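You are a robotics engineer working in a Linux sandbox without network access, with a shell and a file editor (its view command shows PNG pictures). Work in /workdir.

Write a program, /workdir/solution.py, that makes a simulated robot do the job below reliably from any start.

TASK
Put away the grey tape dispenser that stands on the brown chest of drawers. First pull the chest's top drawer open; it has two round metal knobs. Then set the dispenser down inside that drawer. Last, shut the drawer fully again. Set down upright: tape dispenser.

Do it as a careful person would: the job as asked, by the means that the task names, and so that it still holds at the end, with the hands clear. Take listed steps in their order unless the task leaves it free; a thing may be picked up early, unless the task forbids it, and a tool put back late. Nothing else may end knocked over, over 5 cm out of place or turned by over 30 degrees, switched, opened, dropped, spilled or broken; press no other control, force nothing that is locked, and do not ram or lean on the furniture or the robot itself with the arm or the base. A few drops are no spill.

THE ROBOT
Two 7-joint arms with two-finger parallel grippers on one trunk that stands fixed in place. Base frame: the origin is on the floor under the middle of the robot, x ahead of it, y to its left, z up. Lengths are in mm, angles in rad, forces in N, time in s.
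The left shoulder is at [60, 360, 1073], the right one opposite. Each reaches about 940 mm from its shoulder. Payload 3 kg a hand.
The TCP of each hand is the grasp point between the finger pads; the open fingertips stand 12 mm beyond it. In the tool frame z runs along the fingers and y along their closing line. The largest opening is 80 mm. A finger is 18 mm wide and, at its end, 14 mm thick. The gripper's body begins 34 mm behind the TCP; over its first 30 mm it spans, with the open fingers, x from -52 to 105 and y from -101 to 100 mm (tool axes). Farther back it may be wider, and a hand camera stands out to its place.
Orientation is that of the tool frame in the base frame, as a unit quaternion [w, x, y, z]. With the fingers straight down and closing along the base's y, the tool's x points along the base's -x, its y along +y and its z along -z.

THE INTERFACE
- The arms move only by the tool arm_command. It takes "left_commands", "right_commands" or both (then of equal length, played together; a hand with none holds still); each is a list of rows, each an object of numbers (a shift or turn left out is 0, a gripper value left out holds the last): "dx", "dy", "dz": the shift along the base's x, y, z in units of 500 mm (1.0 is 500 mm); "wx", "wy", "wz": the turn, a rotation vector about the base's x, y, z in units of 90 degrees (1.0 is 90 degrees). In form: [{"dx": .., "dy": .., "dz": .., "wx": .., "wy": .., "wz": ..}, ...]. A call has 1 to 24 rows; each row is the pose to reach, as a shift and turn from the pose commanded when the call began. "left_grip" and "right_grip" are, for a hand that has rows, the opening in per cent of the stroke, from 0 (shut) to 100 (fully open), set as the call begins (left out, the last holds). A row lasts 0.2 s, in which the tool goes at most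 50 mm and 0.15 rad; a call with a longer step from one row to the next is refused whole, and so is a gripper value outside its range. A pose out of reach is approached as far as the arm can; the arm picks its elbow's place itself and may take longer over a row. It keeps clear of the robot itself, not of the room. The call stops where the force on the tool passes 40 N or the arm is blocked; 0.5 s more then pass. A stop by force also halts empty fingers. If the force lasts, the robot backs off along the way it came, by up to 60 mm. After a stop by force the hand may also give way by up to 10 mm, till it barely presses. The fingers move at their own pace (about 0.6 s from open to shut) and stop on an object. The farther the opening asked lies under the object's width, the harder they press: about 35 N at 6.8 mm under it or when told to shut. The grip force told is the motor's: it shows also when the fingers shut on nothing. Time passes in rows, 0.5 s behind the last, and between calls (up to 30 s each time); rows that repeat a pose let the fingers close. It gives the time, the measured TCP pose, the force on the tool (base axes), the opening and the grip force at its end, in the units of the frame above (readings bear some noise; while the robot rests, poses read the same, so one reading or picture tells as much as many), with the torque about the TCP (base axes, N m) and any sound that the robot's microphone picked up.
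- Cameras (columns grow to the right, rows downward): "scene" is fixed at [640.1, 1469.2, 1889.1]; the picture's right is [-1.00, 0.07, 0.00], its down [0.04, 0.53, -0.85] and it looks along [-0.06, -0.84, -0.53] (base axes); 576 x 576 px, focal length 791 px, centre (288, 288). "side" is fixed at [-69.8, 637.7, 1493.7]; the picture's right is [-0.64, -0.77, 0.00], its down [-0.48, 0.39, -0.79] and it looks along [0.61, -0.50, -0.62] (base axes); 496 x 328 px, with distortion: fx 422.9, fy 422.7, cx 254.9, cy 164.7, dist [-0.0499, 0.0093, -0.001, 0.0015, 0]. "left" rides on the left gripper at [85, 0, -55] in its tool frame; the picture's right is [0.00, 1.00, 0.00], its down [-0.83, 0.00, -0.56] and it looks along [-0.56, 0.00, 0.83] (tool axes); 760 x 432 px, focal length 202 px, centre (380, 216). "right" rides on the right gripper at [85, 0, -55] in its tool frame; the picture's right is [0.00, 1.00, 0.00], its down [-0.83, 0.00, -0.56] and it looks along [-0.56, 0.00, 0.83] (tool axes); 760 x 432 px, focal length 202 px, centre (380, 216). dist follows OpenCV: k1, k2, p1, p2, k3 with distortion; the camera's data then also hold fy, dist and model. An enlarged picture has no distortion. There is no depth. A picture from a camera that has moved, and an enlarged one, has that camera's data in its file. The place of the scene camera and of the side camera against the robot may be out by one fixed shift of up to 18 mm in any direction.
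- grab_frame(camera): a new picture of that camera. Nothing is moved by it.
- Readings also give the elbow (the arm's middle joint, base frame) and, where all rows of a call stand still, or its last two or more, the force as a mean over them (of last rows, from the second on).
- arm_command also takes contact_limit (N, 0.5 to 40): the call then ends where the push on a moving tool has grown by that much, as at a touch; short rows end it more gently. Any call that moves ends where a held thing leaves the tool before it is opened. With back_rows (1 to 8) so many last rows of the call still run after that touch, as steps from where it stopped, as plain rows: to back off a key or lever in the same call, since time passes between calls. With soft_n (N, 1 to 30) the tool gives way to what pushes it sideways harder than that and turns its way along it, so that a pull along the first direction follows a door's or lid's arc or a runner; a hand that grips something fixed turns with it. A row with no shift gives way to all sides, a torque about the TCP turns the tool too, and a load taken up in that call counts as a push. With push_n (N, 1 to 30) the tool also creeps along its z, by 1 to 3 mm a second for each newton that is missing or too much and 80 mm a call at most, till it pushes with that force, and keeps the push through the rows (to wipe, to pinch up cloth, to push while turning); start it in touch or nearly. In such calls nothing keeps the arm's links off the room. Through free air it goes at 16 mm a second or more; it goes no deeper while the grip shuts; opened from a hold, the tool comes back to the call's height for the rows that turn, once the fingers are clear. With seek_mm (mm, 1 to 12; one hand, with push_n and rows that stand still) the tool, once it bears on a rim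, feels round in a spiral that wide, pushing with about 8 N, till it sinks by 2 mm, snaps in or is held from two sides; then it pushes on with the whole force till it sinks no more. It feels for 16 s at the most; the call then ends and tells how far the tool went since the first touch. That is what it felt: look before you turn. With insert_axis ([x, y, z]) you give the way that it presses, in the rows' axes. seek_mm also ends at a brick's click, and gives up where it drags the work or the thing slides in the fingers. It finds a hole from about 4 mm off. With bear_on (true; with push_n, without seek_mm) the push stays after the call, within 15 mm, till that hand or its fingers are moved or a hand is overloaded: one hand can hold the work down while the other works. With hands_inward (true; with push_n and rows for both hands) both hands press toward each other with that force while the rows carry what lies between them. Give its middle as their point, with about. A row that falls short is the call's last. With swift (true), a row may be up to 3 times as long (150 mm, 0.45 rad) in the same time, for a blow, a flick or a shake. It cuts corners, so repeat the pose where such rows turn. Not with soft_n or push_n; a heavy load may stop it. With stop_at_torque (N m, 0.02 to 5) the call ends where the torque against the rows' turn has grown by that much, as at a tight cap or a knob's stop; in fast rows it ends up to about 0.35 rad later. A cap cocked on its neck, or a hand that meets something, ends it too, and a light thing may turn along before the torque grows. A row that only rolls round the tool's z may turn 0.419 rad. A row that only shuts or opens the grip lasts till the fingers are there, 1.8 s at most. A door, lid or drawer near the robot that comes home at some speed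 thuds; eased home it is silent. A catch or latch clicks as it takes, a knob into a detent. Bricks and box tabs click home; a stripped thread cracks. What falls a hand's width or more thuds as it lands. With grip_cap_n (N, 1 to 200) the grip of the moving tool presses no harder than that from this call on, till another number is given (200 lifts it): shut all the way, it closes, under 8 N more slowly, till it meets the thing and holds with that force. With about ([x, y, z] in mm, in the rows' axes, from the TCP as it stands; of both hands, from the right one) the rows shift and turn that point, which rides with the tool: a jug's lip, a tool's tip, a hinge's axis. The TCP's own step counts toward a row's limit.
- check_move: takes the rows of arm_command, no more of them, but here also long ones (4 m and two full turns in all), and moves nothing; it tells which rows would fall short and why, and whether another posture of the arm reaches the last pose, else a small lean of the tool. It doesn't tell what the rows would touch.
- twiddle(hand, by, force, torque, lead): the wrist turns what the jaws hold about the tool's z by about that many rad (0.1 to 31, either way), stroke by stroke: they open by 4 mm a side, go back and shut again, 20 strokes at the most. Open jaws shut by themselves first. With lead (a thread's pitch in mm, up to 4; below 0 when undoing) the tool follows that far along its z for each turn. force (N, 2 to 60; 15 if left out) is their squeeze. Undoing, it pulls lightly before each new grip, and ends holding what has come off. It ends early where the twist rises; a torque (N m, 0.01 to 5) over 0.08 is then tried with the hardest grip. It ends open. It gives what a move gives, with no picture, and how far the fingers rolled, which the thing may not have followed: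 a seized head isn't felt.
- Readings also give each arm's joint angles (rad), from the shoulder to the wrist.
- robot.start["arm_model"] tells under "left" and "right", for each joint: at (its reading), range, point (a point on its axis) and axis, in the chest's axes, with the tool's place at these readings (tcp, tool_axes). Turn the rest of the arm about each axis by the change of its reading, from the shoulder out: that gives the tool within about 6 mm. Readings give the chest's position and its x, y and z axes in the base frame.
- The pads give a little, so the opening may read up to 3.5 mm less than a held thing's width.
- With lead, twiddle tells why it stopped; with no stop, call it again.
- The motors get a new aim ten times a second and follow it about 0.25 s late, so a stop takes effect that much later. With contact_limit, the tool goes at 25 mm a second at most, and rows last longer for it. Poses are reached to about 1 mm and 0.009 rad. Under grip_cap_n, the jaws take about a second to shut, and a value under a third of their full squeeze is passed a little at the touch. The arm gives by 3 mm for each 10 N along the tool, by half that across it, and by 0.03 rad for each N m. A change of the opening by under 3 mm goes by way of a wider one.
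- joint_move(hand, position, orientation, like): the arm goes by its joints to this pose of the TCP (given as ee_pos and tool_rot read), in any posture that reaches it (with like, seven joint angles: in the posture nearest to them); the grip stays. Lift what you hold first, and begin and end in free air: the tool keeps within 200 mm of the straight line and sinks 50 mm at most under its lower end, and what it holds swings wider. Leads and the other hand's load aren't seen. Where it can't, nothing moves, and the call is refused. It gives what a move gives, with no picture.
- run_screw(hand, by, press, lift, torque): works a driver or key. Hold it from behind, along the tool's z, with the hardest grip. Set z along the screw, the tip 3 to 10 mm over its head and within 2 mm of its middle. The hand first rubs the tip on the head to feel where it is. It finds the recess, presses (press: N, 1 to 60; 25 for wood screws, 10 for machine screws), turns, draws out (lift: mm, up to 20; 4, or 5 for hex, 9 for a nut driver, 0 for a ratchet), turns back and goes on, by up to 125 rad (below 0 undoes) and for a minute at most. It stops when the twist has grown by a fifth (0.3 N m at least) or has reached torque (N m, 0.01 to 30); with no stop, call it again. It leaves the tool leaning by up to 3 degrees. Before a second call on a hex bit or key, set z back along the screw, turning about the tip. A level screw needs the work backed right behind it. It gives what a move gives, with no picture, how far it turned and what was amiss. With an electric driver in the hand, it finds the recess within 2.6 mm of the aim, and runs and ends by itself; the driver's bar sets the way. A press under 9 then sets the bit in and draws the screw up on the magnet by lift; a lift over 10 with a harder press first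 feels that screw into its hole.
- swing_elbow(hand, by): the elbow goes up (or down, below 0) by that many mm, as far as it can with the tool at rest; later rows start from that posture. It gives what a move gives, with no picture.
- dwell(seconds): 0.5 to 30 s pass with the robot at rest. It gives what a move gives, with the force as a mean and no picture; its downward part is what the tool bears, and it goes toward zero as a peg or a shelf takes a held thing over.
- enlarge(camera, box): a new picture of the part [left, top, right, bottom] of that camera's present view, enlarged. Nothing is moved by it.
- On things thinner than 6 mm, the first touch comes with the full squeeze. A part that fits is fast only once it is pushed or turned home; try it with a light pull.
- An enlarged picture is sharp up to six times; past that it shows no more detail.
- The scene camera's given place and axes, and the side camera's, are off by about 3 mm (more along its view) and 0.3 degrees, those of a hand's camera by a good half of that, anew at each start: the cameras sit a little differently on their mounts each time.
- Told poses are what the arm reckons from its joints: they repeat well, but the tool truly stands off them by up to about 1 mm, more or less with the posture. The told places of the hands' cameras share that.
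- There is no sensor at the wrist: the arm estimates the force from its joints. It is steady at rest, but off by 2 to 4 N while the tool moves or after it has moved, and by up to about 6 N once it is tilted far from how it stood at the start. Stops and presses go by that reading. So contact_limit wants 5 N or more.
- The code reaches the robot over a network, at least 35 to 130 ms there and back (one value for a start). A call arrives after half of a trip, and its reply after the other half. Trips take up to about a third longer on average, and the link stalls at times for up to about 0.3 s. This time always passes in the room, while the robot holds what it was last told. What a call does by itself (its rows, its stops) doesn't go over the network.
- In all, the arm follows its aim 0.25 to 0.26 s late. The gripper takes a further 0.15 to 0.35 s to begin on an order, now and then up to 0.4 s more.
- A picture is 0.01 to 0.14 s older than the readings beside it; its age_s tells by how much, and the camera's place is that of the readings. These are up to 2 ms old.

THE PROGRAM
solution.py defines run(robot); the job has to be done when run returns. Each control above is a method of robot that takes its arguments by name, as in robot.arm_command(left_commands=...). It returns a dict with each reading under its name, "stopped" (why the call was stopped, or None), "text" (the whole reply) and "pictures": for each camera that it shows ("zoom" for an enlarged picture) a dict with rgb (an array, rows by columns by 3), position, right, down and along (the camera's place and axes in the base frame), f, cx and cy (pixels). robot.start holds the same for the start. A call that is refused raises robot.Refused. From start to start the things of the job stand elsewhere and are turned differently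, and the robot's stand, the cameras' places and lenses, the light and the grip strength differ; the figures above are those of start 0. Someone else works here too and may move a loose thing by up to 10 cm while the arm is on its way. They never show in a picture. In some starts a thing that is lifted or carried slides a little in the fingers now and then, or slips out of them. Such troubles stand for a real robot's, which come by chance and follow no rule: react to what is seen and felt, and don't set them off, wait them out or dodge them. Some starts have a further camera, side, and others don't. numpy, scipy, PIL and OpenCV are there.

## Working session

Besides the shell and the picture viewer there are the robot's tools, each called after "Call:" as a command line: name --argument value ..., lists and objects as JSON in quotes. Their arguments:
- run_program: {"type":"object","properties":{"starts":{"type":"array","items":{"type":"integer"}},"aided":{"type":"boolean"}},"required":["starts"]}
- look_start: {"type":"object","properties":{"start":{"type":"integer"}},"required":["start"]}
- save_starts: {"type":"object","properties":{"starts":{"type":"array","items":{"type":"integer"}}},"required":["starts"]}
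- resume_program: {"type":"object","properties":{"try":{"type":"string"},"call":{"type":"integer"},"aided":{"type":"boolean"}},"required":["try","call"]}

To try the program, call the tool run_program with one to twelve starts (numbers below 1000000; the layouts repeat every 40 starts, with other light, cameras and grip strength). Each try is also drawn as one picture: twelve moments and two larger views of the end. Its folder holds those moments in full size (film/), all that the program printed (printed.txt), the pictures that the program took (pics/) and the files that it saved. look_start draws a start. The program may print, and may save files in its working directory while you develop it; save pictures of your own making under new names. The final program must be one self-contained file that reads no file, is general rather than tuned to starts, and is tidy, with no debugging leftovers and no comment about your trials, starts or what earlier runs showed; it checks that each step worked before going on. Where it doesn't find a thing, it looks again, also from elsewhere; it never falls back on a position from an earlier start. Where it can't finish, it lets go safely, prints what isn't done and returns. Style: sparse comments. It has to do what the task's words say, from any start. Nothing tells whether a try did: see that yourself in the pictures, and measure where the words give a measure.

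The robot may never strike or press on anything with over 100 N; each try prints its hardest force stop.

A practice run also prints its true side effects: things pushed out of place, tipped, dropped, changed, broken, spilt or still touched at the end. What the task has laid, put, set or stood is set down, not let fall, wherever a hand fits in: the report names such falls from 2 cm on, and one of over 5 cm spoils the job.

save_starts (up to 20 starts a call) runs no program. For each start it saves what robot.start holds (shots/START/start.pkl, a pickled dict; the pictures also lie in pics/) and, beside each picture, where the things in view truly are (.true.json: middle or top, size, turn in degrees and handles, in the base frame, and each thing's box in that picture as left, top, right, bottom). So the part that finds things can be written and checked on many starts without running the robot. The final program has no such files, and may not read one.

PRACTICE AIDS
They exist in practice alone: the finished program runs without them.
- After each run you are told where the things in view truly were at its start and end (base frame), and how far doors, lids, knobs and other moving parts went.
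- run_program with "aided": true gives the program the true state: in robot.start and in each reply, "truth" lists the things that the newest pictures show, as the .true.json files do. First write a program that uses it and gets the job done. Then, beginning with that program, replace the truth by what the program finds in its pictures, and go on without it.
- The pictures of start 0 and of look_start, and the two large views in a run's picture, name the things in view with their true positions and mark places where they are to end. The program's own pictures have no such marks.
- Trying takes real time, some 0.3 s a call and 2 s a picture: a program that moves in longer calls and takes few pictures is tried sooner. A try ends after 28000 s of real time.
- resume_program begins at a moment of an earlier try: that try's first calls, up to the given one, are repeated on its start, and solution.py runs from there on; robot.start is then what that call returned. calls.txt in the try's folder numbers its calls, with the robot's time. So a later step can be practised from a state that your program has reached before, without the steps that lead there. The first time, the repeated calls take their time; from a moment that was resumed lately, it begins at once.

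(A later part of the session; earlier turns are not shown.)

```bash
cd /workdir && cat src/c_plan.py
```

```text
OPEN_HAND, SHUT_HAND = hand_spheres(80), hand_spheres(0)
DISPENSER = np.array([(x, y, 36, 18) for x in np.linspace(-61, 61, 6) for y in (-15, 15)], float)
BULK = (((-75, -29, 0), (75, 29, 55)), ((-6, -10, 0), (59, 10, 72)))
BALANCE, GYRATION = (0, 0, 22), 60.0
SWINGS = (-1.2, -0.6, 0.0, 0.6, 1.2)


class Grip(NamedTuple):
    """The tool's lean along the dispenser, the pads' place on its sides, and the tool's lean across it."""
    lean: float
    x: float
    z: float
    flipped: bool = False
    roll: float = 0.0

    @property
    def pose(self):
        R = turn([1, 0, 0], self.roll) @ leaning(self.lean, self.flipped)
        return Pose([self.x, 0, self.z + abs(self.roll) / 4], R).back(PAD)


def both_ways(table, rolls=(0,)):
    return [Grip(*row, flipped, roll) for row in table for flipped in (False, True) for roll in rolls]


# Near its middle it can be carried; by an end it can only be slid.
CARRY_GRIPS = both_ways([(0, 10, 38), (15, 8, 36), (-15, 16, 40), (25, 10, 39), (-30, 22, 39.5), (-40, 24, 39)])
ENDS = [(lean, -65, 35) for lean in (0, 20, 40, 58, 72)] + [(lean, 53, 29) for lean in (-22, -32, -45, -60)]
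ENDS += [(-60, 62, 21), (-74, 62, 21)]
SLIDE_GRIPS = (CARRY_GRIPS + both_ways(ENDS), both_ways(ENDS, (-22, -15, -8, 8, 15, 22)))


def holding(grip):
    held = np.column_stack([grip.pose.local(DISPENSER[:, :3]), DISPENSER[:, 3]])
    return np.vstack([hand_spheres(2 * HALF_WIDTH), held])


@functools.cache
def footprint(grip, loaded=True):
    """The spheres of the hand, and of its load, that go into the drawer, in the dispenser's frame."""
    spheres = holding(grip) if loaded else OPEN_HAND.copy()
    spheres[:, :3] = grip.pose.place(spheres[:, :3])
    return spheres[FLOOR_Z + spheres[:, 2] - spheres[:, 3] < TOP_Z - 15]


def raised(pose, z, shift=0):
    return Pose(np.append(pose.p[:2], z) + shift, pose.R)


def rolled(fallen, degrees):
    """The fallen dispenser after rolling so far toward standing, over its foot's lower edge."""
    up = np.round(fallen.R[2])
    edge = fallen.place(-up * (HALF_LENGTH, HALF_WIDTH, 0))
    spin = turn(fallen.R @ np.cross(UP, up), degrees)
    return Pose(edge + spin @ (fallen.p - edge), spin @ fallen.R)


def standing(dispenser):
    return dispenser if upright(dispenser) else rolled(dispenser, 90)


def rolling_stroke(fallen):
    """The way of fingertips that press on the fallen dispenser, by its foot's upper edge, and roll it upright."""
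    up = np.round(fallen.R[2])
    point, end = ((HALF_LENGTH, 0, 5), 30) if up[0] else ((10, up[1] * HALF_WIDTH, 3), 50)
    return np.array([rolled(fallen, degrees).place(point) for degrees in np.linspace(0, end, 20)])


def faces(dispenser):
    """Points on the dispenser's outline for fingertips to push at, each with the direction into it."""
    outline = cv2.approxPolyDP(cv2.convexHull(dispenser.place(SHAPE)[:, :2].astype("f4")), 2, True)[:, 0]
    outline = np.column_stack([outline, [FLOOR_Z] * len(outline)])
    for start, side in zip(outline, np.roll(outline, -1, 0) - outline):
        length = np.linalg.norm(side)
        for along in np.linspace(9, length - 9, int(length / 26) + 1) if length > 17 else ():
            point = start + along * unit(side)
            top = np.interp(dispenser.local(point)[0], *WALL[:1:-1].T) if upright(dispenser) else 48
            yield point + max(top - 12, 20) * UP, np.cross(UP, unit(side))


def pushes(dispenser, step=15):
    """Pushes along which fingertips would not slip: their face, their shift and where they leave the dispenser."""
    for (point, inward), angle in itertools.product(faces(dispenser), (-30, 0, 30)):
        way, moved = turn(UP, angle) @ inward, dispenser
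        for length in range(0, 90, step):
            tip, middle = point + length * way, moved.place(BALANCE)
            lever = (tip - middle) * [1, 1, 0]
            spin = turn(UP, np.degrees(step * np.cross(lever, way)[2] / (lever @ lever + GYRATION ** 2)))
            moved = Pose(tip + step * way + spin @ (moved.p - tip), spin @ moved.R)
            if unit(moved.place(BALANCE) - middle) @ moved.R @ dispenser.R.T @ inward < 0.75:
                break
            yield point, inward, (length + step) * way, moved


def stroke_route(first, last, away):
    """Poses high over a stroke's beginning, on it, at its end, clear of the dispenser and high up."""
    return [raised(first, HOVER_Z), first, last, last + away + 12 * UP, raised(last + away, HOVER_Z)]


def push_routes(dispenser, point, inward, shift, moved, tools):
    """Routes for a push, with those of the tool's axes at which only the fingers touch the dispenser."""
    palm, fingers, routes = SHUT_HAND[:-4], SHUT_HAND[-4:], []
    for R in tools:
        ahead = ((fingers[:, :3] - FINGERTIP * UP) @ R.T @ inward + fingers[:, 3]).max()
        touch = Pose(point - ahead * inward, R).back(FINGERTIP)
        at = np.array([dispenser.local(touch.place(palm[:, :3])), moved.local(touch.place(palm[:, :3]) + shift)])
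        if min((box_distance(at, *box) - palm[:, 3]).min() for box in BULK) > 0:
            routes.append(stroke_route(touch + -7 * inward, touch + shift, -10 * unit(shift)))
    return routes


def parked(arm):
    return Pose([330, 490 * arm.side, 1250], leaning(0))


class Planner:
    """Finds postures and routes that keep clear of the room and the robot."""

    def __init__(self, arms, chest):
        self.arms, self.chest, self.pull, self.things, self.tries = arms, chest, 0.0, None, Counter()
        self.rest = {hand: arm.solve(arm.at[None], parked(arm).p[None], leaning(0)[None], 30)[0]
                     for hand, arm in arms.items()}

    def room(self, points, things):
        at, front = self.chest.local(points), FACE_X - self.pull
        boxes = [((TOP_FRONT, -TOP_HALF, FRONT_TOP), (TOP_BACK, TOP_HALF, TOP_Z if things else TOP_Z + TALLEST)),
                 ((FACE_X, -TOP_HALF, 0), (TOP_BACK, TOP_HALF, FRONT_TOP)),
                 ((front, -TOP_HALF, 660), (INSIDE_X - self.pull, TOP_HALF, FRONT_TOP)),
                 ((front, -TOP_HALF, 660), (FACE_X, TOP_HALF, FLOOR_Z)),
                 ((front, -TOP_HALF, 660), (FACE_X, -INSIDE_HALF, FRONT_TOP)),
                 ((front, INSIDE_HALF, 660), (FACE_X, TOP_HALF, FRONT_TOP)), *SURROUNDINGS]
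        distances = [box_distance(at, *box) for box in boxes]
        return np.minimum.reduce(distances + ([things.distance(at)] if things else []))

    def clearance(self, hand, q, spheres, things=None):
        arm, other = self.arms[hand], next(name for name in HANDS if name != hand)
        centres, radii = arm.spheres(q, spheres)
        radii[len(spheres):] += 15
        own, far = (np.minimum(post_distance(centres, *at[:2], 95, 1100), np.linalg.norm(centres - at, axis=-1) - 140)
                    for at in (arm.shoulder, self.arms[other].shoulder))
        own[:, -5:] = np.inf
        idle, sizes = self.arms[other].spheres(self.rest[other], IDLE_HAND)
        idle = (np.linalg.norm(centres[:, :, None] - idle[0], axis=-1) - sizes).min(2) - 25
        nearest = np.minimum.reduce([self.room(centres, things), box_distance(centres, *BEAM) - 8, own, far, idle])
        return (nearest - radii).min(1)

    def trace(self, hand, q, routes, spheres, things=None):
        """Follows each route from its posture as the arm would; gives the last postures and a cost."""
        arm, q = self.arms[hand], q.copy()
        room, slack = self.clearance(hand, q, spheres, things), arm.slack(q)
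        for leg in zip(*routes):
            live = np.flatnonzero((room > MARGIN) & (slack > 0))
            if not len(live):
                break
            p, R = arm.forward(q[live])[:2]
            shift = np.array([leg[i].p for i in live]) - p
            spin = rotvec(np.array([leg[i].R for i in live]) @ R.transpose(0, 2, 1))
            count = int(max(np.linalg.norm(shift, axis=1).max() / 30, np.linalg.norm(spin, axis=1).max() / 0.2)) + 1
            for part in np.arange(1, count + 1) / count:
                turned = Rotation.from_rotvec(part * spin).as_matrix() @ R
                q[live], error = arm.solve(q[live], p + part * shift, turned, 3)
                room[live] = np.minimum(room[live], self.clearance(hand, q[live], spheres, things))
                slack[live] = np.minimum(slack[live], np.where(error < 4e-3, arm.slack(q[live]), -1))
        elbow = arm.forward(q)[2][:, 3, 2]
        cost = 2 * ramp(-room, -18, -MARGIN) + 2 * ramp(-slack, -0.35, 0) + ramp(-elbow, -1350, -1100)
        return q, np.where((room > MARGIN) & (slack > 0), cost, np.inf)

    def reach(self, hand, routes, spheres, things=None, swings=SWINGS):
        """Postures at the routes' first poses that get to their ends: those, the last ones, route and cost."""
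        tool = np.array([[pose.place(spheres[:, :3]) for pose in route] for route in routes])
        clear = np.flatnonzero((self.room(tool, things) - spheres[:, 3]).min((1, 2)) > MARGIN) if routes else []
        if not len(clear):
            return np.zeros((0, 7)), np.zeros((0, 7)), np.zeros(0, int), np.zeros(0)
        q, index = self.arms[hand].postures([routes[i][0] for i in clear], swings)
        index = clear[index]
        last, cost = self.trace(hand, q, [routes[i] for i in index], spheres, things)
        good = np.isfinite(cost)
        return q[good], last[good], index[good], cost[good]

    def travel_cost(self, start, goal):
        return 0.15 * np.abs(goal - start) @ [1, 1, 1, 1, 0.7, 0.7, 0.5]

    def ways(self, hand, start, goal):
        """Clear ways through the joints' space, each as its postures, the shortest first."""
        arm, middle, parts = self.arms[hand], (start + goal) / 2, np.linspace(0, 1, 13)[1:, None]
        detours = np.random.default_rng(0).normal(size=(200, 7)) * np.linspace(0.1, 0.7, 200)[:, None]
        vias = np.clip(np.vstack([middle, self.rest[hand], middle + detours]), arm.low + 0.1, arm.high - 0.1)
        need = min(40, self.clearance(hand, np.array([start, goal]), OPEN_HAND).min() - 3)
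        for via in sorted(vias, key=lambda v: np.linalg.norm(v - start) + np.linalg.norm(v - goal)):
            passed = np.vstack([start + parts * (via - start), via + parts * (goal - via)])
            if self.clearance(hand, passed, OPEN_HAND).min() > need:
                yield [goal] if np.allclose(via, middle) else [via, goal]

    def knob(self, side, pull):
        return self.chest @ Pose([-pull, side * KNOB_Y, KNOB_Z], np.eye(3))

    def knob_route(self, knob, tilt, roll):
        """Poses on the knob, beside it, above the drawer's front and high over it."""
        rolled = knob @ Pose([0, 0, 0], turn([1, 0, 0], roll))
        on = rolled @ Pose([0, 0, 0], leaning(tilt, camera_ahead=tilt > 60)).back(PAD)
        beside, out = on + rolled.R @ [-15, 0, 50], -self.chest.local(knob.p)[0]
        return [on, beside, raised(beside, 910), raised(beside, HOVER_Z, (out / 3 - 30) * knob.R[:, 0])]

    def knob_options(self):
        """Ways to hold a knob, each with the pull that it allows, the best first."""
        holds = list(itertools.product((1, -1), (37, 45, 55, 63, 72), range(-60, 61, 15)))
        options = []
        for hand in HANDS:
            shut = [self.knob_route(self.knob(side, 0), *rest) for side, *rest in holds]
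            q, hover, index, cost = self.reach(hand, shut, OPEN_HAND)
            for rank, pull in enumerate(PULLS if len(q) else ()):
                out = [self.knob_route(self.knob(side, pull), *rest) for side, *rest in holds]
                pulled, pulling = self.trace(hand, q, [out[i][:1] for i in index], hand_spheres(35))
                opened = copy.copy(self)
                opened.pull = pull
                leaving = opened.trace(hand, pulled, [out[i][1:] for i in index], OPEN_HAND)[1]
                total = cost + pulling + leaving + self.travel_cost(self.rest[hand], hover) + 1.6 * rank
                options += [(total[k] + abs(holds[i][2]) / 60, hand, hover[k], pull, *holds[i])
                            for k, i in enumerate(index) if np.isfinite(total[k])]
        return sorted(options, key=lambda option: option[0])

    def view_options(self, eye, target, postures):
        """Postures that put a hand's camera near the eye's place, facing the target."""
        options = []
        for hand, arm in self.arms.items():
            poses, moved = [], []
            for nearer, swing, offset in itertools.product((0, 70, 140, 220, 320), (0, -30, 30), (18, 32)):
                at = eye + nearer * unit((arm.shoulder - eye) * [1, 1, 0])
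                sight = target - at
                heading, lean = np.degrees(np.arctan2([sight[1], np.hypot(*sight[:2])], [sight[0], -sight[2]]))
                R = turn(UP, heading + swing) @ leaning(lean - offset)
                poses.append(Pose(at - R @ CAMERA_AT, R))
                moved.append(nearer / 50 + abs(swing) / 60 + (32 - offset) / 20)
            q, _, index, cost = self.reach(hand, [[pose] for pose in poses], OPEN_HAND, swings=(0.0,))
            cost += self.travel_cost(postures[hand], q) + np.array(moved)[index] + self.switch_cost(hand, postures)
            options += [(c, hand, posture) for c, posture in zip(cost, q)]
        return sorted(options, key=lambda option: option[0])

    def switch_cost(self, hand, postures):
        return sum(2.0 * (np.abs(q - self.rest[name]).max() > 0.3) for name, q in postures.items() if name != hand)

    def grip_route(self, hand, dispenser, grip):
        """Poses on the dispenser, just off it and high over it."""
        on, leeway = dispenser @ grip.pose, 0 if in_drawer(dispenser) else 45
        near = raised(on.back(leeway), dispenser.p[2] + 97)
        return [on, near, raised(near, HOVER_Z, leeway * unit((self.arms[hand].shoulder - on.p) * [1, 1, 0]))]

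    def grip_options(self, dispensers, grips, swings=SWINGS):
        """Ways to take hold of the dispenser at any of these places, the best first."""
        choices = list(itertools.product(range(len(dispensers)), grips))
        options = []
        for hand in HANDS:
            awkward = np.array([abs(grip.lean) / 25 + abs(grip.roll) / 5 + 2 * max(0, self.tries[hand, grip] - 1)
                                for _, grip in choices])
            routes = [self.grip_route(hand, dispensers[k], grip) for k, grip in choices]
            q, hover, index, cost = self.reach(hand, routes, OPEN_HAND, self.things, swings)
            cost += self.travel_cost(self.rest[hand], hover) + awkward[index]
            options += [(cost[j], hand, hover[j], q[j], *choices[i]) for j, i in enumerate(index)]
        return sorted(options, key=lambda option: option[0])

    def spots(self, grip):
        """Places on the open drawer's floor that hand and dispenser can be lowered to."""
        outline, spots = footprint(grip), []
        for heading in range(0, 360, 15):
            x, radii = outline[:, :3] @ turn(UP, heading)[0], outline[:, 3]
            first, last = INSIDE_X - self.pull - (x - radii).min(), TOP_FRONT - (x + radii).max()
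            places = (first + last) / 2 + np.array([0, -20, 20] if last - first > 70 else [0])
            spots += [self.chest @ Pose([x, y, FLOOR_Z], turn(UP, heading))
                      for x in places for y in range(-210, 211, 70) if last - first > 2 * MARGIN]
        return spots

    def carry_route(self, dispenser, spot, grip, height):
        """Poses of the hand: lifted, over the spot, on it, over it again and high up."""
        lifted, over = (raised(pose, dispenser.p[2] + height) @ grip.pose for pose in (dispenser, spot))
        return [lifted, over, spot @ grip.pose, over, raised(over, max(HOVER_Z, over.p[2]))]

    def carry_options(self, dispenser, clutter):
        """Ways to carry the dispenser into the drawer, the best first."""
        options, tried = [], set()
        for cost, hand, hover, q, _, grip in self.grip_options([dispenser], CARRY_GRIPS):
            spots = self.spots(grip) + [dispenser] * in_drawer(dispenser)
            if (hand, grip) in tried or not spots or (options and len(tried) >= 4):
                continue
            tried.add((hand, grip))
            cost += np.array([clutter(spot) + np.dot(dispenser.gap(spot), [1 / 300, 0.6])
                              + (self.chest.local(spot.p)[1] / 200) ** 2 for spot in spots])
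            for height in (45, TALLEST + 15):
                routes = [self.carry_route(dispenser, spot, grip, height) for spot in spots]
                total = cost + self.trace(hand, np.tile(q, (len(spots), 1)), routes, holding(grip), self.things)[1]
                if np.isfinite(total.min()):
                    options.append((total.min() + height / 50, hand, hover, grip, spots[total.argmin()], height))
        return sorted(options, key=lambda option: option[0])

    def leeway(self, dispenser):
        """How far the dispenser is from the drawer's walls, or from the top's edges and the things on it."""
        if in_drawer(dispenser):
            return wall_gap(dispenser, self.chest, self.pull)
        body = self.chest.local(dispenser.place(DISPENSER[:, :3]))
        inside = -box_distance(body[:, :2], (TOP_FRONT, -TOP_HALF), (TOP_BACK, TOP_HALF)).max()
        return min(inside - 5, self.things.distance(body).min() - 18)

    def overhang(self, dispenser, outlines):
        """How far the best of these footprints, set on the dispenser, reaches beyond the drawer's opening."""
        local, opening = self.chest.inverse() @ dispenser, drawer_opening(self.pull)
        return min((box_distance(local.place(spheres[:, :3])[:, :2], *opening) + spheres[:, 3]).max()
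                   for spheres in outlines)

    def awkwardness(self, dispenser):
        """A guess at how far the dispenser, once standing, is from a place where a hand can pick it up."""
        hidden = 0 if upright(dispenser) else max(self.chest.local(dispenser.place(SHAPE))[:, 0].max() + 30, 0)
        dispenser = standing(dispenser)
        far = min(np.linalg.norm(dispenser.p - arm.shoulder) for arm in self.arms.values())
        if not in_drawer(dispenser):
            return far / 30
        to_carry = self.overhang(dispenser, map(footprint, CARRY_GRIPS[:6]))
        to_slide = self.overhang(dispenser, (footprint(grip, False) for grip in both_ways(ENDS)))
        place = max(far - 700, 0) / 30 + abs(self.chest.local(dispenser.p)[1]) / 100 + hidden / 5
        return 20 + min(max(to_carry, -30) / 5, 6 + max(to_slide, -25) / 3) + place

    def slide_options(self, dispenser, clutter):
        """Ways to slide the standing dispenser to where it can be picked up."""
        moves = itertools.product((-130, -65, 0, 65, 130), (-100, -50, 0, 50, 100), (-35, 0, 35))
        need = min(8, self.leeway(dispenser) - 3)
        goals = [goal for goal in (nudged(dispenser, move) for move in moves if any(move)) if self.leeway(goal) > 12
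                 and min(self.leeway(dispenser.toward(goal, t)) for t in (0.2, 0.4, 0.6, 0.8)) > need]
        if not goals:
            return []
        after = np.array([self.awkwardness(goal) for goal in goals])
        for cost, *_, k, _ in self.grip_options(goals, CARRY_GRIPS[:8], (0.0,)):
            after[k] = min(after[k], 2 * cost)
        after += [np.dot(dispenser.gap(goal), [1 / 150, 1]) + in_drawer(goal) * clutter(goal) for goal in goals]
        options = []
        for grips in SLIDE_GRIPS:
            for cost, hand, hover, q, _, grip in self.grip_options([dispenser], grips)[:12]:
                routes = [self.grip_route(hand, goal, grip._replace(roll=0)) for goal in goals]
                total = cost + after + self.trace(hand, np.tile(q, (len(goals), 1)), routes, OPEN_HAND, self.things)[1]
                if np.isfinite(total.min()):
                    options.append((total.min(), hand, hover, grip, goals[total.argmin()]))
            if options:
                break
        return sorted(options, key=lambda option: option[0])

    def stroke_options(self, routes, cost, rolling):
        """Ways for shut fingers to follow one of these routes."""
        options = []
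        for hand in HANDS:
            q, _, index, costs = self.reach(hand, routes, SHUT_HAND, self.things, (-0.8, 0.0, 0.8))
            costs += cost + self.travel_cost(self.rest[hand], q)
            options += [(c + 15 * (1 + routes[i][0].R[2, 2]), hand, posture, routes[i], rolling)
                        for c, posture, i in zip(costs, q, index)]
        return options

    def fingertip_options(self, dispenser, clutter):
        """Ways to roll the dispenser upright in the drawer or to push it to a better place there, the best first."""
        tools = [self.chest.R @ turn(UP, a) @ leaning(lean)
                 for lean in (0, -14, 14, -28, 28, -45, 45) for a in range(0, 360, 15)]
        options, need, found = [], min(5, self.leeway(dispenser) - 2), 0
        if not upright(dispenser) and self.leeway(standing(dispenser)) > 6:
            ends, away = rolling_stroke(dispenser)[[0, -1]], -35 * dispenser.R[:, 2]
            routes = [stroke_route(*(Pose(end, R).back(FINGERTIP) for end in ends), away) for R in tools]
            cost = self.awkwardness(dispenser) + clutter(standing(dispenser)) - 15
            options += self.stroke_options(routes, cost, True)
        worst = self.awkwardness(dispenser) if upright(dispenser) else np.inf
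        ranked = [(after + (clutter(moved) + clutter(standing(moved))) / 2 + 60 / np.linalg.norm(shift),
                   point, inward, shift, moved) for point, inward, shift, moved in pushes(dispenser)
                  if self.leeway(moved) > need and (after := self.awkwardness(moved)) < worst]
        for cost, *push in sorted(ranked, key=lambda push: push[0]):
            more = self.stroke_options(push_routes(dispenser, *push, tools), cost, False)
            options, found = options + more, found + bool(more)
            if found == 3:
                break
        return sorted(options, key=lambda option: option[0])
```

```bash
cd /workdir && cat src/d_job.py
```

```text
class Body:
    """The robot's controls, in poses and millimetres."""

    def __init__(self, robot):
        self.robot, self.state = robot, dict(robot.start)
        self.arms = {hand: Arm(robot.start, hand) for hand in HANDS}

    def call(self, control, **arguments):
        try:
            reply = getattr(self.robot, control)(**arguments)
        except self.robot.Refused as refusal:
            raise Failure(f"{control} was refused: {refusal}") from None
        self.state.update(reply)
        return reply

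    def pose(self, hand):
        rotation = Rotation.from_quat(np.roll(self.state[f"{hand}_tool_rot"], -1))
        return Pose(self.state[f"{hand}_ee_pos"], rotation.as_matrix())

    def joints(self, hand):
        return np.array(self.state[f"{hand}_joint angles"])

    def force(self, hand):
        return np.array(self.state[f"{hand}_force"])

    def opening(self, hand):
        return self.state[f"{hand}_opening"]

    def view(self, hand):
        picture = self.call("grab_frame", camera=hand)["pictures"][hand]
        return View(picture, self.pose(hand), self.opening(hand))

    def grip(self, hand, percent):
        """Sets the opening; shutting fingers meet the thing softly before they squeeze."""
        for cap in (200,) if percent else (14, 200):
            self.call("arm_command", **{f"{hand}_commands": [{}], f"{hand}_grip": percent}, grip_cap_n=cap)
        return self.opening(hand)

    def follow(self, hand, shifts, spins=None, **options):
        """Goes through these shifts and turns from where the hand is; tells why it stopped on the way, or None."""
        rows = np.hstack([shifts / 500, np.zeros_like(shifts) if spins is None else spins / (np.pi / 2)])
        rows = [dict(zip(("dx", "dy", "dz", "wx", "wy", "wz"), row)) for row in rows.tolist()]
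        return self.call("arm_command", **{f"{hand}_commands": rows}, **options)["stopped"]

    def glide(self, hand, goal, step=30, **options):
        """Goes straight to the goal, easing in and out."""
        start = self.pose(hand)
        far, angle = start.gap(goal)
        count = int(np.pi / 2 * max(far, 260 * angle) / step) + 1
        if count > 24:
            return self.glide(hand, start.toward(goal, 0.5), step, **options) or self.glide(hand, goal, step, **options)
        parts = (1 - np.cos(np.pi * np.arange(1, count + 1) / count))[:, None] / 2
        return self.follow(hand, parts * (goal.p - start.p), parts * rotvec(goal.R @ start.R.T), **options)

    def move(self, hand, goal, step=30, **options):
        stopped = None
        for _ in range(2):
            if not stopped and np.any(self.pose(hand).gap(goal) > (2.5, 0.03)):
                stopped = self.glide(hand, goal, step, **options)
        far, angle = self.pose(hand).gap(goal)
        if far > 6 or angle > 0.06:
            raise Failure(f"the {hand} hand {'was stopped on its way' if stopped else 'could not reach its goal'}")

    def swing(self, hand, goal):
        """Goes by the joints, in stages short enough to keep to the straight way."""
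        start = self.joints(hand)
        count = int(np.max(np.abs(goal - start) / [0.9, 0.7, 0.9, 0.7, 1.2, 1.0, 1.8])) + 1
        for q in np.linspace(start, goal, count + 1)[1:]:
            p, R = self.arms[hand].forward(q[None])[:2]
            reply = self.call("joint_move", hand=hand, position=p[0].tolist(), like=q.tolist(),
                              orientation=np.roll(Rotation.from_matrix(R[0]).as_quat(), 1).tolist())
            if reply["stopped"]:
                raise Failure(f"the {hand} arm was stopped: {reply['stopped']}")


class Job(Body):
    def __init__(self, robot):
        super().__init__(robot)
        self.planner, self.wood, self.set_down = None, {}, False
        self.hold, self.over_knob, self.farthest = None, None, 0

    def find_chest(self):
        pictures = self.robot.start["pictures"]
        views = {hand: [View(pictures[hand], self.pose(hand), self.opening(hand))] for hand in HANDS}
        for ahead, inward, spin in ((0, 0, 0), (150, 120, 35), (150, 120, -35)):
            for hand, arm in self.arms.items():
                if ahead:
                    self.move(hand, Pose(parked(arm).p + [ahead, -arm.side * inward, 60], turn(UP, spin) @ leaning(0)))
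                    views[hand].append(self.view(hand))
                self.move(hand, parked(arm), 45, **{f"{hand}_grip": 100})
                if not ahead:
                    views[hand].append(self.view(hand))
            chest, support = find_chest(sum(views.values(), []))
            self.wood = {hand: wood_colour(views[hand], chest) for hand in HANDS}
            if np.sort(support)[1] > 0.3 and support.min() > 0.15 and all(c is not None for c in self.wood.values()):
                self.planner = Planner(self.arms, chest)
                return
        raise Failure("the chest was not found")

    def look(self, hand):
        view = self.view(hand)
        view.classify(*self.wood[hand], self.planner.chest)
        return view

    def travel(self, hand, goal):
        """Brings one arm to a posture in free air, after the other has made room."""
        for name in HANDS:
            if name != hand and np.abs(self.joints(name) - self.planner.rest[name][0]).max() > 0.3:
                self.travel_alone(name, self.planner.rest[name][0])
        self.travel_alone(hand, goal)

    def travel_alone(self, hand, goal):
        trouble = Failure(f"the {hand} arm has no clear way")
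        for attempt in range(3):
            way = next(itertools.islice(self.planner.ways(hand, self.joints(hand), goal), 8 * attempt, None), None)
            try:
                for q in way or ():
                    self.swing(hand, q)
            except Failure as failure:
                trouble = failure
            if np.abs(self.joints(hand) - goal).max() < 0.25:
                return
        raise trouble

    def travel_to_any(self, options):
        """Goes to the first option's posture that can be reached, and gives the rest of that option."""
        trouble = Failure("there is no way to reach it")
        for _, hand, posture, *rest in options[:6]:
            try:
                self.travel(hand, posture)
                return (hand, *rest)
            except Failure as failure:
                trouble = failure
        raise trouble

    def pass_knob(self, stages):
        """Goes through these poses of the knob's route, and finds the knob from them."""
        hand, side, tilt, roll = self.hold
        knob = guess = self.planner.knob(side, self.planner.pull)
        sightings = []
        for stage in stages:
            self.move(hand, self.planner.knob_route(knob, tilt, roll)[stage], 20)
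            view = self.view(hand)
            point = spot_knob(view, knob.p, knob.R[:, 0], 24)
            if point is not None:
                sightings.append((view.origin, point))
                knob = Pose(meet(sightings, guess, (0.02, 0.001, 0.4)), guess.R)
        return knob

    def drag(self, hand, pull, unloaded):
        """Moves the held knob to this pull, yielding sideways; tells whether it went freely."""
        inward, push, start = self.planner.chest.R[:, 0], self.force(hand) - unloaded, self.pose(hand)
        sideways = GIVE * (push - inward * (push @ inward))
        stopped = self.glide(hand, start + sideways + (self.planner.pull - pull) * inward, 14)
        self.planner.pull -= (self.pose(hand).p - start.p) @ inward
        return not stopped and self.opening(hand) > KNOB_RADIUS

    def ease_home(self, hand, unloaded):
        """Creeps inward till the drawer's catch has clicked or the drawer bears."""
        steps = 12
        while steps and (unloaded - self.force(hand)) @ self.planner.chest.R[:, 0] < 22:
            steps = min(steps - 1, 2 if "click" in self.state["text"] else steps)
            if not self.drag(hand, self.planner.pull - 1.5, unloaded):
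                break

    def slide_drawer(self, goal):
        """Takes the drawer by its knob to this pull, lets go and looks where it stands."""
        (hand, side, tilt, roll), planner = self.hold, self.planner
        knob = self.pass_knob((3, 2, 1))
        if planner.pull:
            planner.pull = -planner.chest.local(knob.p)[0]
        else:
            planner.chest += (knob.p - planner.knob(side, 0).p) * [1, 1, 0]
        try:
            self.move(hand, planner.knob_route(knob, tilt, roll)[0], 10, contact_limit=12)
            unloaded = self.force(hand)
            if abs(self.grip(hand, 0) - 2 * KNOB_RADIUS) > 5:
                raise Failure("the fingers missed the knob")
            stages = np.linspace(planner.pull, max(goal, 6), 1 + int(np.ceil(abs(goal - planner.pull) / 100)))[1:]
            if all(self.drag(hand, pull, unloaded) for pull in stages) and not goal:
                self.ease_home(hand, unloaded)
            self.glide(hand, self.pose(hand) + GIVE * (self.force(hand) - unloaded))
        finally:
            self.grip(hand, 100)
            planner.pull = -planner.chest.local(self.pass_knob((1, 2, 3)).p)[0]

    def set_drawer(self, pull):
        hand = self.hold[0]
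        self.travel(hand, self.over_knob)
        for _ in range(4):
            try:
                self.slide_drawer(pull)
            except Failure as failure:
                print("Trying again:", failure)
            if abs(self.planner.pull - pull) < (8 if pull else 4):
                self.over_knob = self.joints(hand)
                return
        raise Failure(f"the drawer would not {'open' if pull else 'shut'}")

    def open_drawer(self):
        hand, self.farthest, *rest = self.travel_to_any(self.planner.knob_options())
        self.hold, self.over_knob = (hand, *rest), self.joints(hand)
        self.set_drawer(min(self.farthest, USUAL_PULL))

    def shut_drawer(self):
        self.set_drawer(0)

    def look_from(self, eye, target):
        postures = {hand: self.joints(hand) for hand in HANDS}
        options = self.planner.view_options(*self.planner.chest.place([eye, target]), postures)
        return self.look(*self.travel_to_any(options))

    def survey(self):
        """Finds the dispenser, the things round it and what lies in the drawer."""
        chest, pull = self.planner.chest, self.planner.pull
        sides = sorted((-170, 250), key=lambda y: np.linalg.norm(self.pose(self.hold[0]).p - chest.place([0, y, 1000])))
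        views = [self.look_from((30 - pull / 2, y, 1190), (60, 0.7 * y, TOP_Z)) for y in sides]
        dispenser, fit = find_dispenser(views, chest, pull)
        for place in ((40 - pull / 2, sides[1], FLOOR_Z), (40 - pull / 2, sides[0], FLOOR_Z), (230, 0, TOP_Z)):
            if fit < GOOD_FIT:
                views.append(self.look_over(np.array(place)))
                dispenser, fit = find_dispenser(views, chest, pull)
        if fit > GOOD_FIT / 2:
            views.append(self.look_over(chest.local(dispenser.p)))
            dispenser, fit = find_dispenser(views, chest, pull)
        if fit < GOOD_FIT:
            raise Failure("the dispenser was not found")
        self.planner.things = Things(views, chest, dispenser)
        return dispenser, Clutter(views, chest, pull, dispenser)

    def look_over(self, place):
        return self.look_from((place[0] - 50, place[1] + 30, max(place[2] + 330, 1130)), place + (20, 30, 0))

    def confirm(self, hand, dispenser):
        seen, fit = fit_dispenser([self.look(hand)], [dispenser])
        if fit < GOOD_FIT or np.any(dispenser.gap(seen) > (15, 0.2)):
            raise Failure("the dispenser is not where it should be")
        return seen

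    def holds(self, hand):
        return 33 < self.opening(hand) < 68

    def take_dispenser(self, hand, dispenser, grip):
        self.planner.tries[hand, grip] += 1
        for stage in (2, 1):
            self.move(hand, self.planner.grip_route(hand, dispenser, grip)[stage], 15, contact_limit=15)
            dispenser = self.confirm(hand, dispenser)
        self.move(hand, dispenser @ grip.pose, 10, contact_limit=10)
        self.grip(hand, 0)
        if not self.holds(hand):
            raise Failure("the fingers missed the dispenser")
        return dispenser

    def let_go(self, hand):
        self.grip(hand, 100)
        if self.pose(hand).p[2] < HOVER_Z - 20:
            self.glide(hand, self.pose(hand) + 45 * UP, 15)
            pose = self.pose(hand)
            shift = 50 * unit((self.arms[hand].shoulder - pose.p) * [1, 1, 0]) if pose.p[2] > TOP_Z else 0
            self.glide(hand, raised(pose, HOVER_Z, shift))

    def slide(self, dispenser, options):
        hand, grip, goal = self.travel_to_any(options)
        try:
            self.take_dispenser(hand, dispenser, grip)
            self.move(hand, raised(goal @ grip._replace(roll=0).pose, self.pose(hand).p[2]), 8)
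        finally:
            self.let_go(hand)

    def bring(self, hand, way, end):
        """Carries the dispenser along the way, and lowers it by touch to the end."""
        for pose in (*way, end + 20 * UP):
            if self.holds(hand):
                self.move(hand, pose, 18)
        if not (self.holds(hand) and self.glide(hand, end + -12 * UP, 3, contact_limit=12) and self.holds(hand)):
            raise Failure("the dispenser was not set down")

    def carry(self, dispenser, options):
        """Sets the dispenser down in the drawer, or else back where it stood."""
        hand, grip, spot, height = self.travel_to_any(options)
        try:
            dispenser = self.take_dispenser(hand, dispenser, grip)
            lifted, over, down = self.planner.carry_route(dispenser, spot, grip, height)[:3]
            try:
                self.bring(hand, [lifted, over], down)
                self.set_down = True
            except Failure:
                if not self.holds(hand):
                    raise Failure("the dispenser slipped out of the fingers") from None
                self.glide(hand, raised(self.pose(hand), lifted.p[2]), 18)
                self.glide(hand, lifted, 18)
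                self.glide(hand, raised(self.pose(hand), FLOOR_Z + 25), 8, contact_limit=12)
                raise
        finally:
            self.let_go(hand)
        self.confirm(hand, spot)

    def roll_over(self, hand, first, points):
        """Presses the shut fingertips lightly on the dispenser's side and leads them through the points."""
        unloaded = self.force(hand)
        if not self.glide(hand, first + -10 * UP, 3, contact_limit=7):
            raise Failure("the fingertips missed the dispenser")
        for step in [0 * UP] * 2 + list(np.diff(points, axis=0)):
            missing = 7 - (self.force(hand) - unloaded)[2]
            self.follow(hand, (step - np.clip(0.15 * missing, -2, 1) * UP)[None])

    def stroke(self, dispenser, options):
        """Rolls the dispenser upright, or pushes it on, with shut fingers."""
        hand, (hover, first, last, clear, _), rolling = self.travel_to_any(options)
        try:
            self.move(hand, hover)
            self.grip(hand, 0)
            self.move(hand, raised(first, max(first.p[2] + 25, TOP_Z + 25)), 20)
            self.move(hand, first + 20 * UP, 12, contact_limit=10)
            if rolling:
                self.roll_over(hand, first, rolling_stroke(dispenser))
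            else:
                self.move(hand, first, 8, contact_limit=10)
                self.glide(hand, last, 8, contact_limit=20)
            self.glide(hand, self.pose(hand) + (clear.p - last.p), 4)
        finally:
            self.glide(hand, raised(self.pose(hand), HOVER_Z))
            self.grip(hand, 100)

    def advance(self, dispenser, clutter):
        """Does the next thing toward setting the dispenser down; tells whether that is done."""
        planner = self.planner
        if self.set_down and stowed(dispenser):
            return True
        self.set_down = False
        if upright(dispenser) and (options := planner.carry_options(dispenser, clutter)):
            self.carry(dispenser, options)
        elif in_drawer(dispenser) and self.farthest > planner.pull + 10:
            pull, self.farthest = self.farthest, 0
            self.set_drawer(pull)
        elif upright(dispenser) and (options := planner.slide_options(dispenser, clutter)):
            self.slide(dispenser, options)
        else:
            self.stroke(dispenser, planner.fingertip_options(dispenser, clutter) if in_drawer(dispenser) else [])
        return self.set_down

    def put_away(self):
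        troubles = Counter()
        for _ in range(24):
            try:
                if self.advance(*self.survey()):
                    return
            except Failure as failure:
                print("Trying again:", failure)
                troubles[str(failure)] += 1
                if troubles[str(failure)] == 5:
                    break
        if not stowed(self.survey()[0]):
            raise Failure("the dispenser could not be set down in the drawer")
        print("Not done: the dispenser slipped into the drawer, and could not be picked up and set down anew.")


def run(robot):
    job = Job(robot)
    steps = [("find the chest", job.find_chest), ("open the drawer", job.open_drawer),
             ("set the dispenser down in it", job.put_away), ("shut the drawer", job.shut_drawer)]
    for done, (_, step) in enumerate(steps):
        try:
            step()
        except Exception as failure:
            print(f"Stopped: {failure}. Not done: {', '.join(name for name, _ in steps[done:])}.")
            return
    print("The dispenser stands in the top drawer, and the drawer is shut.")
```

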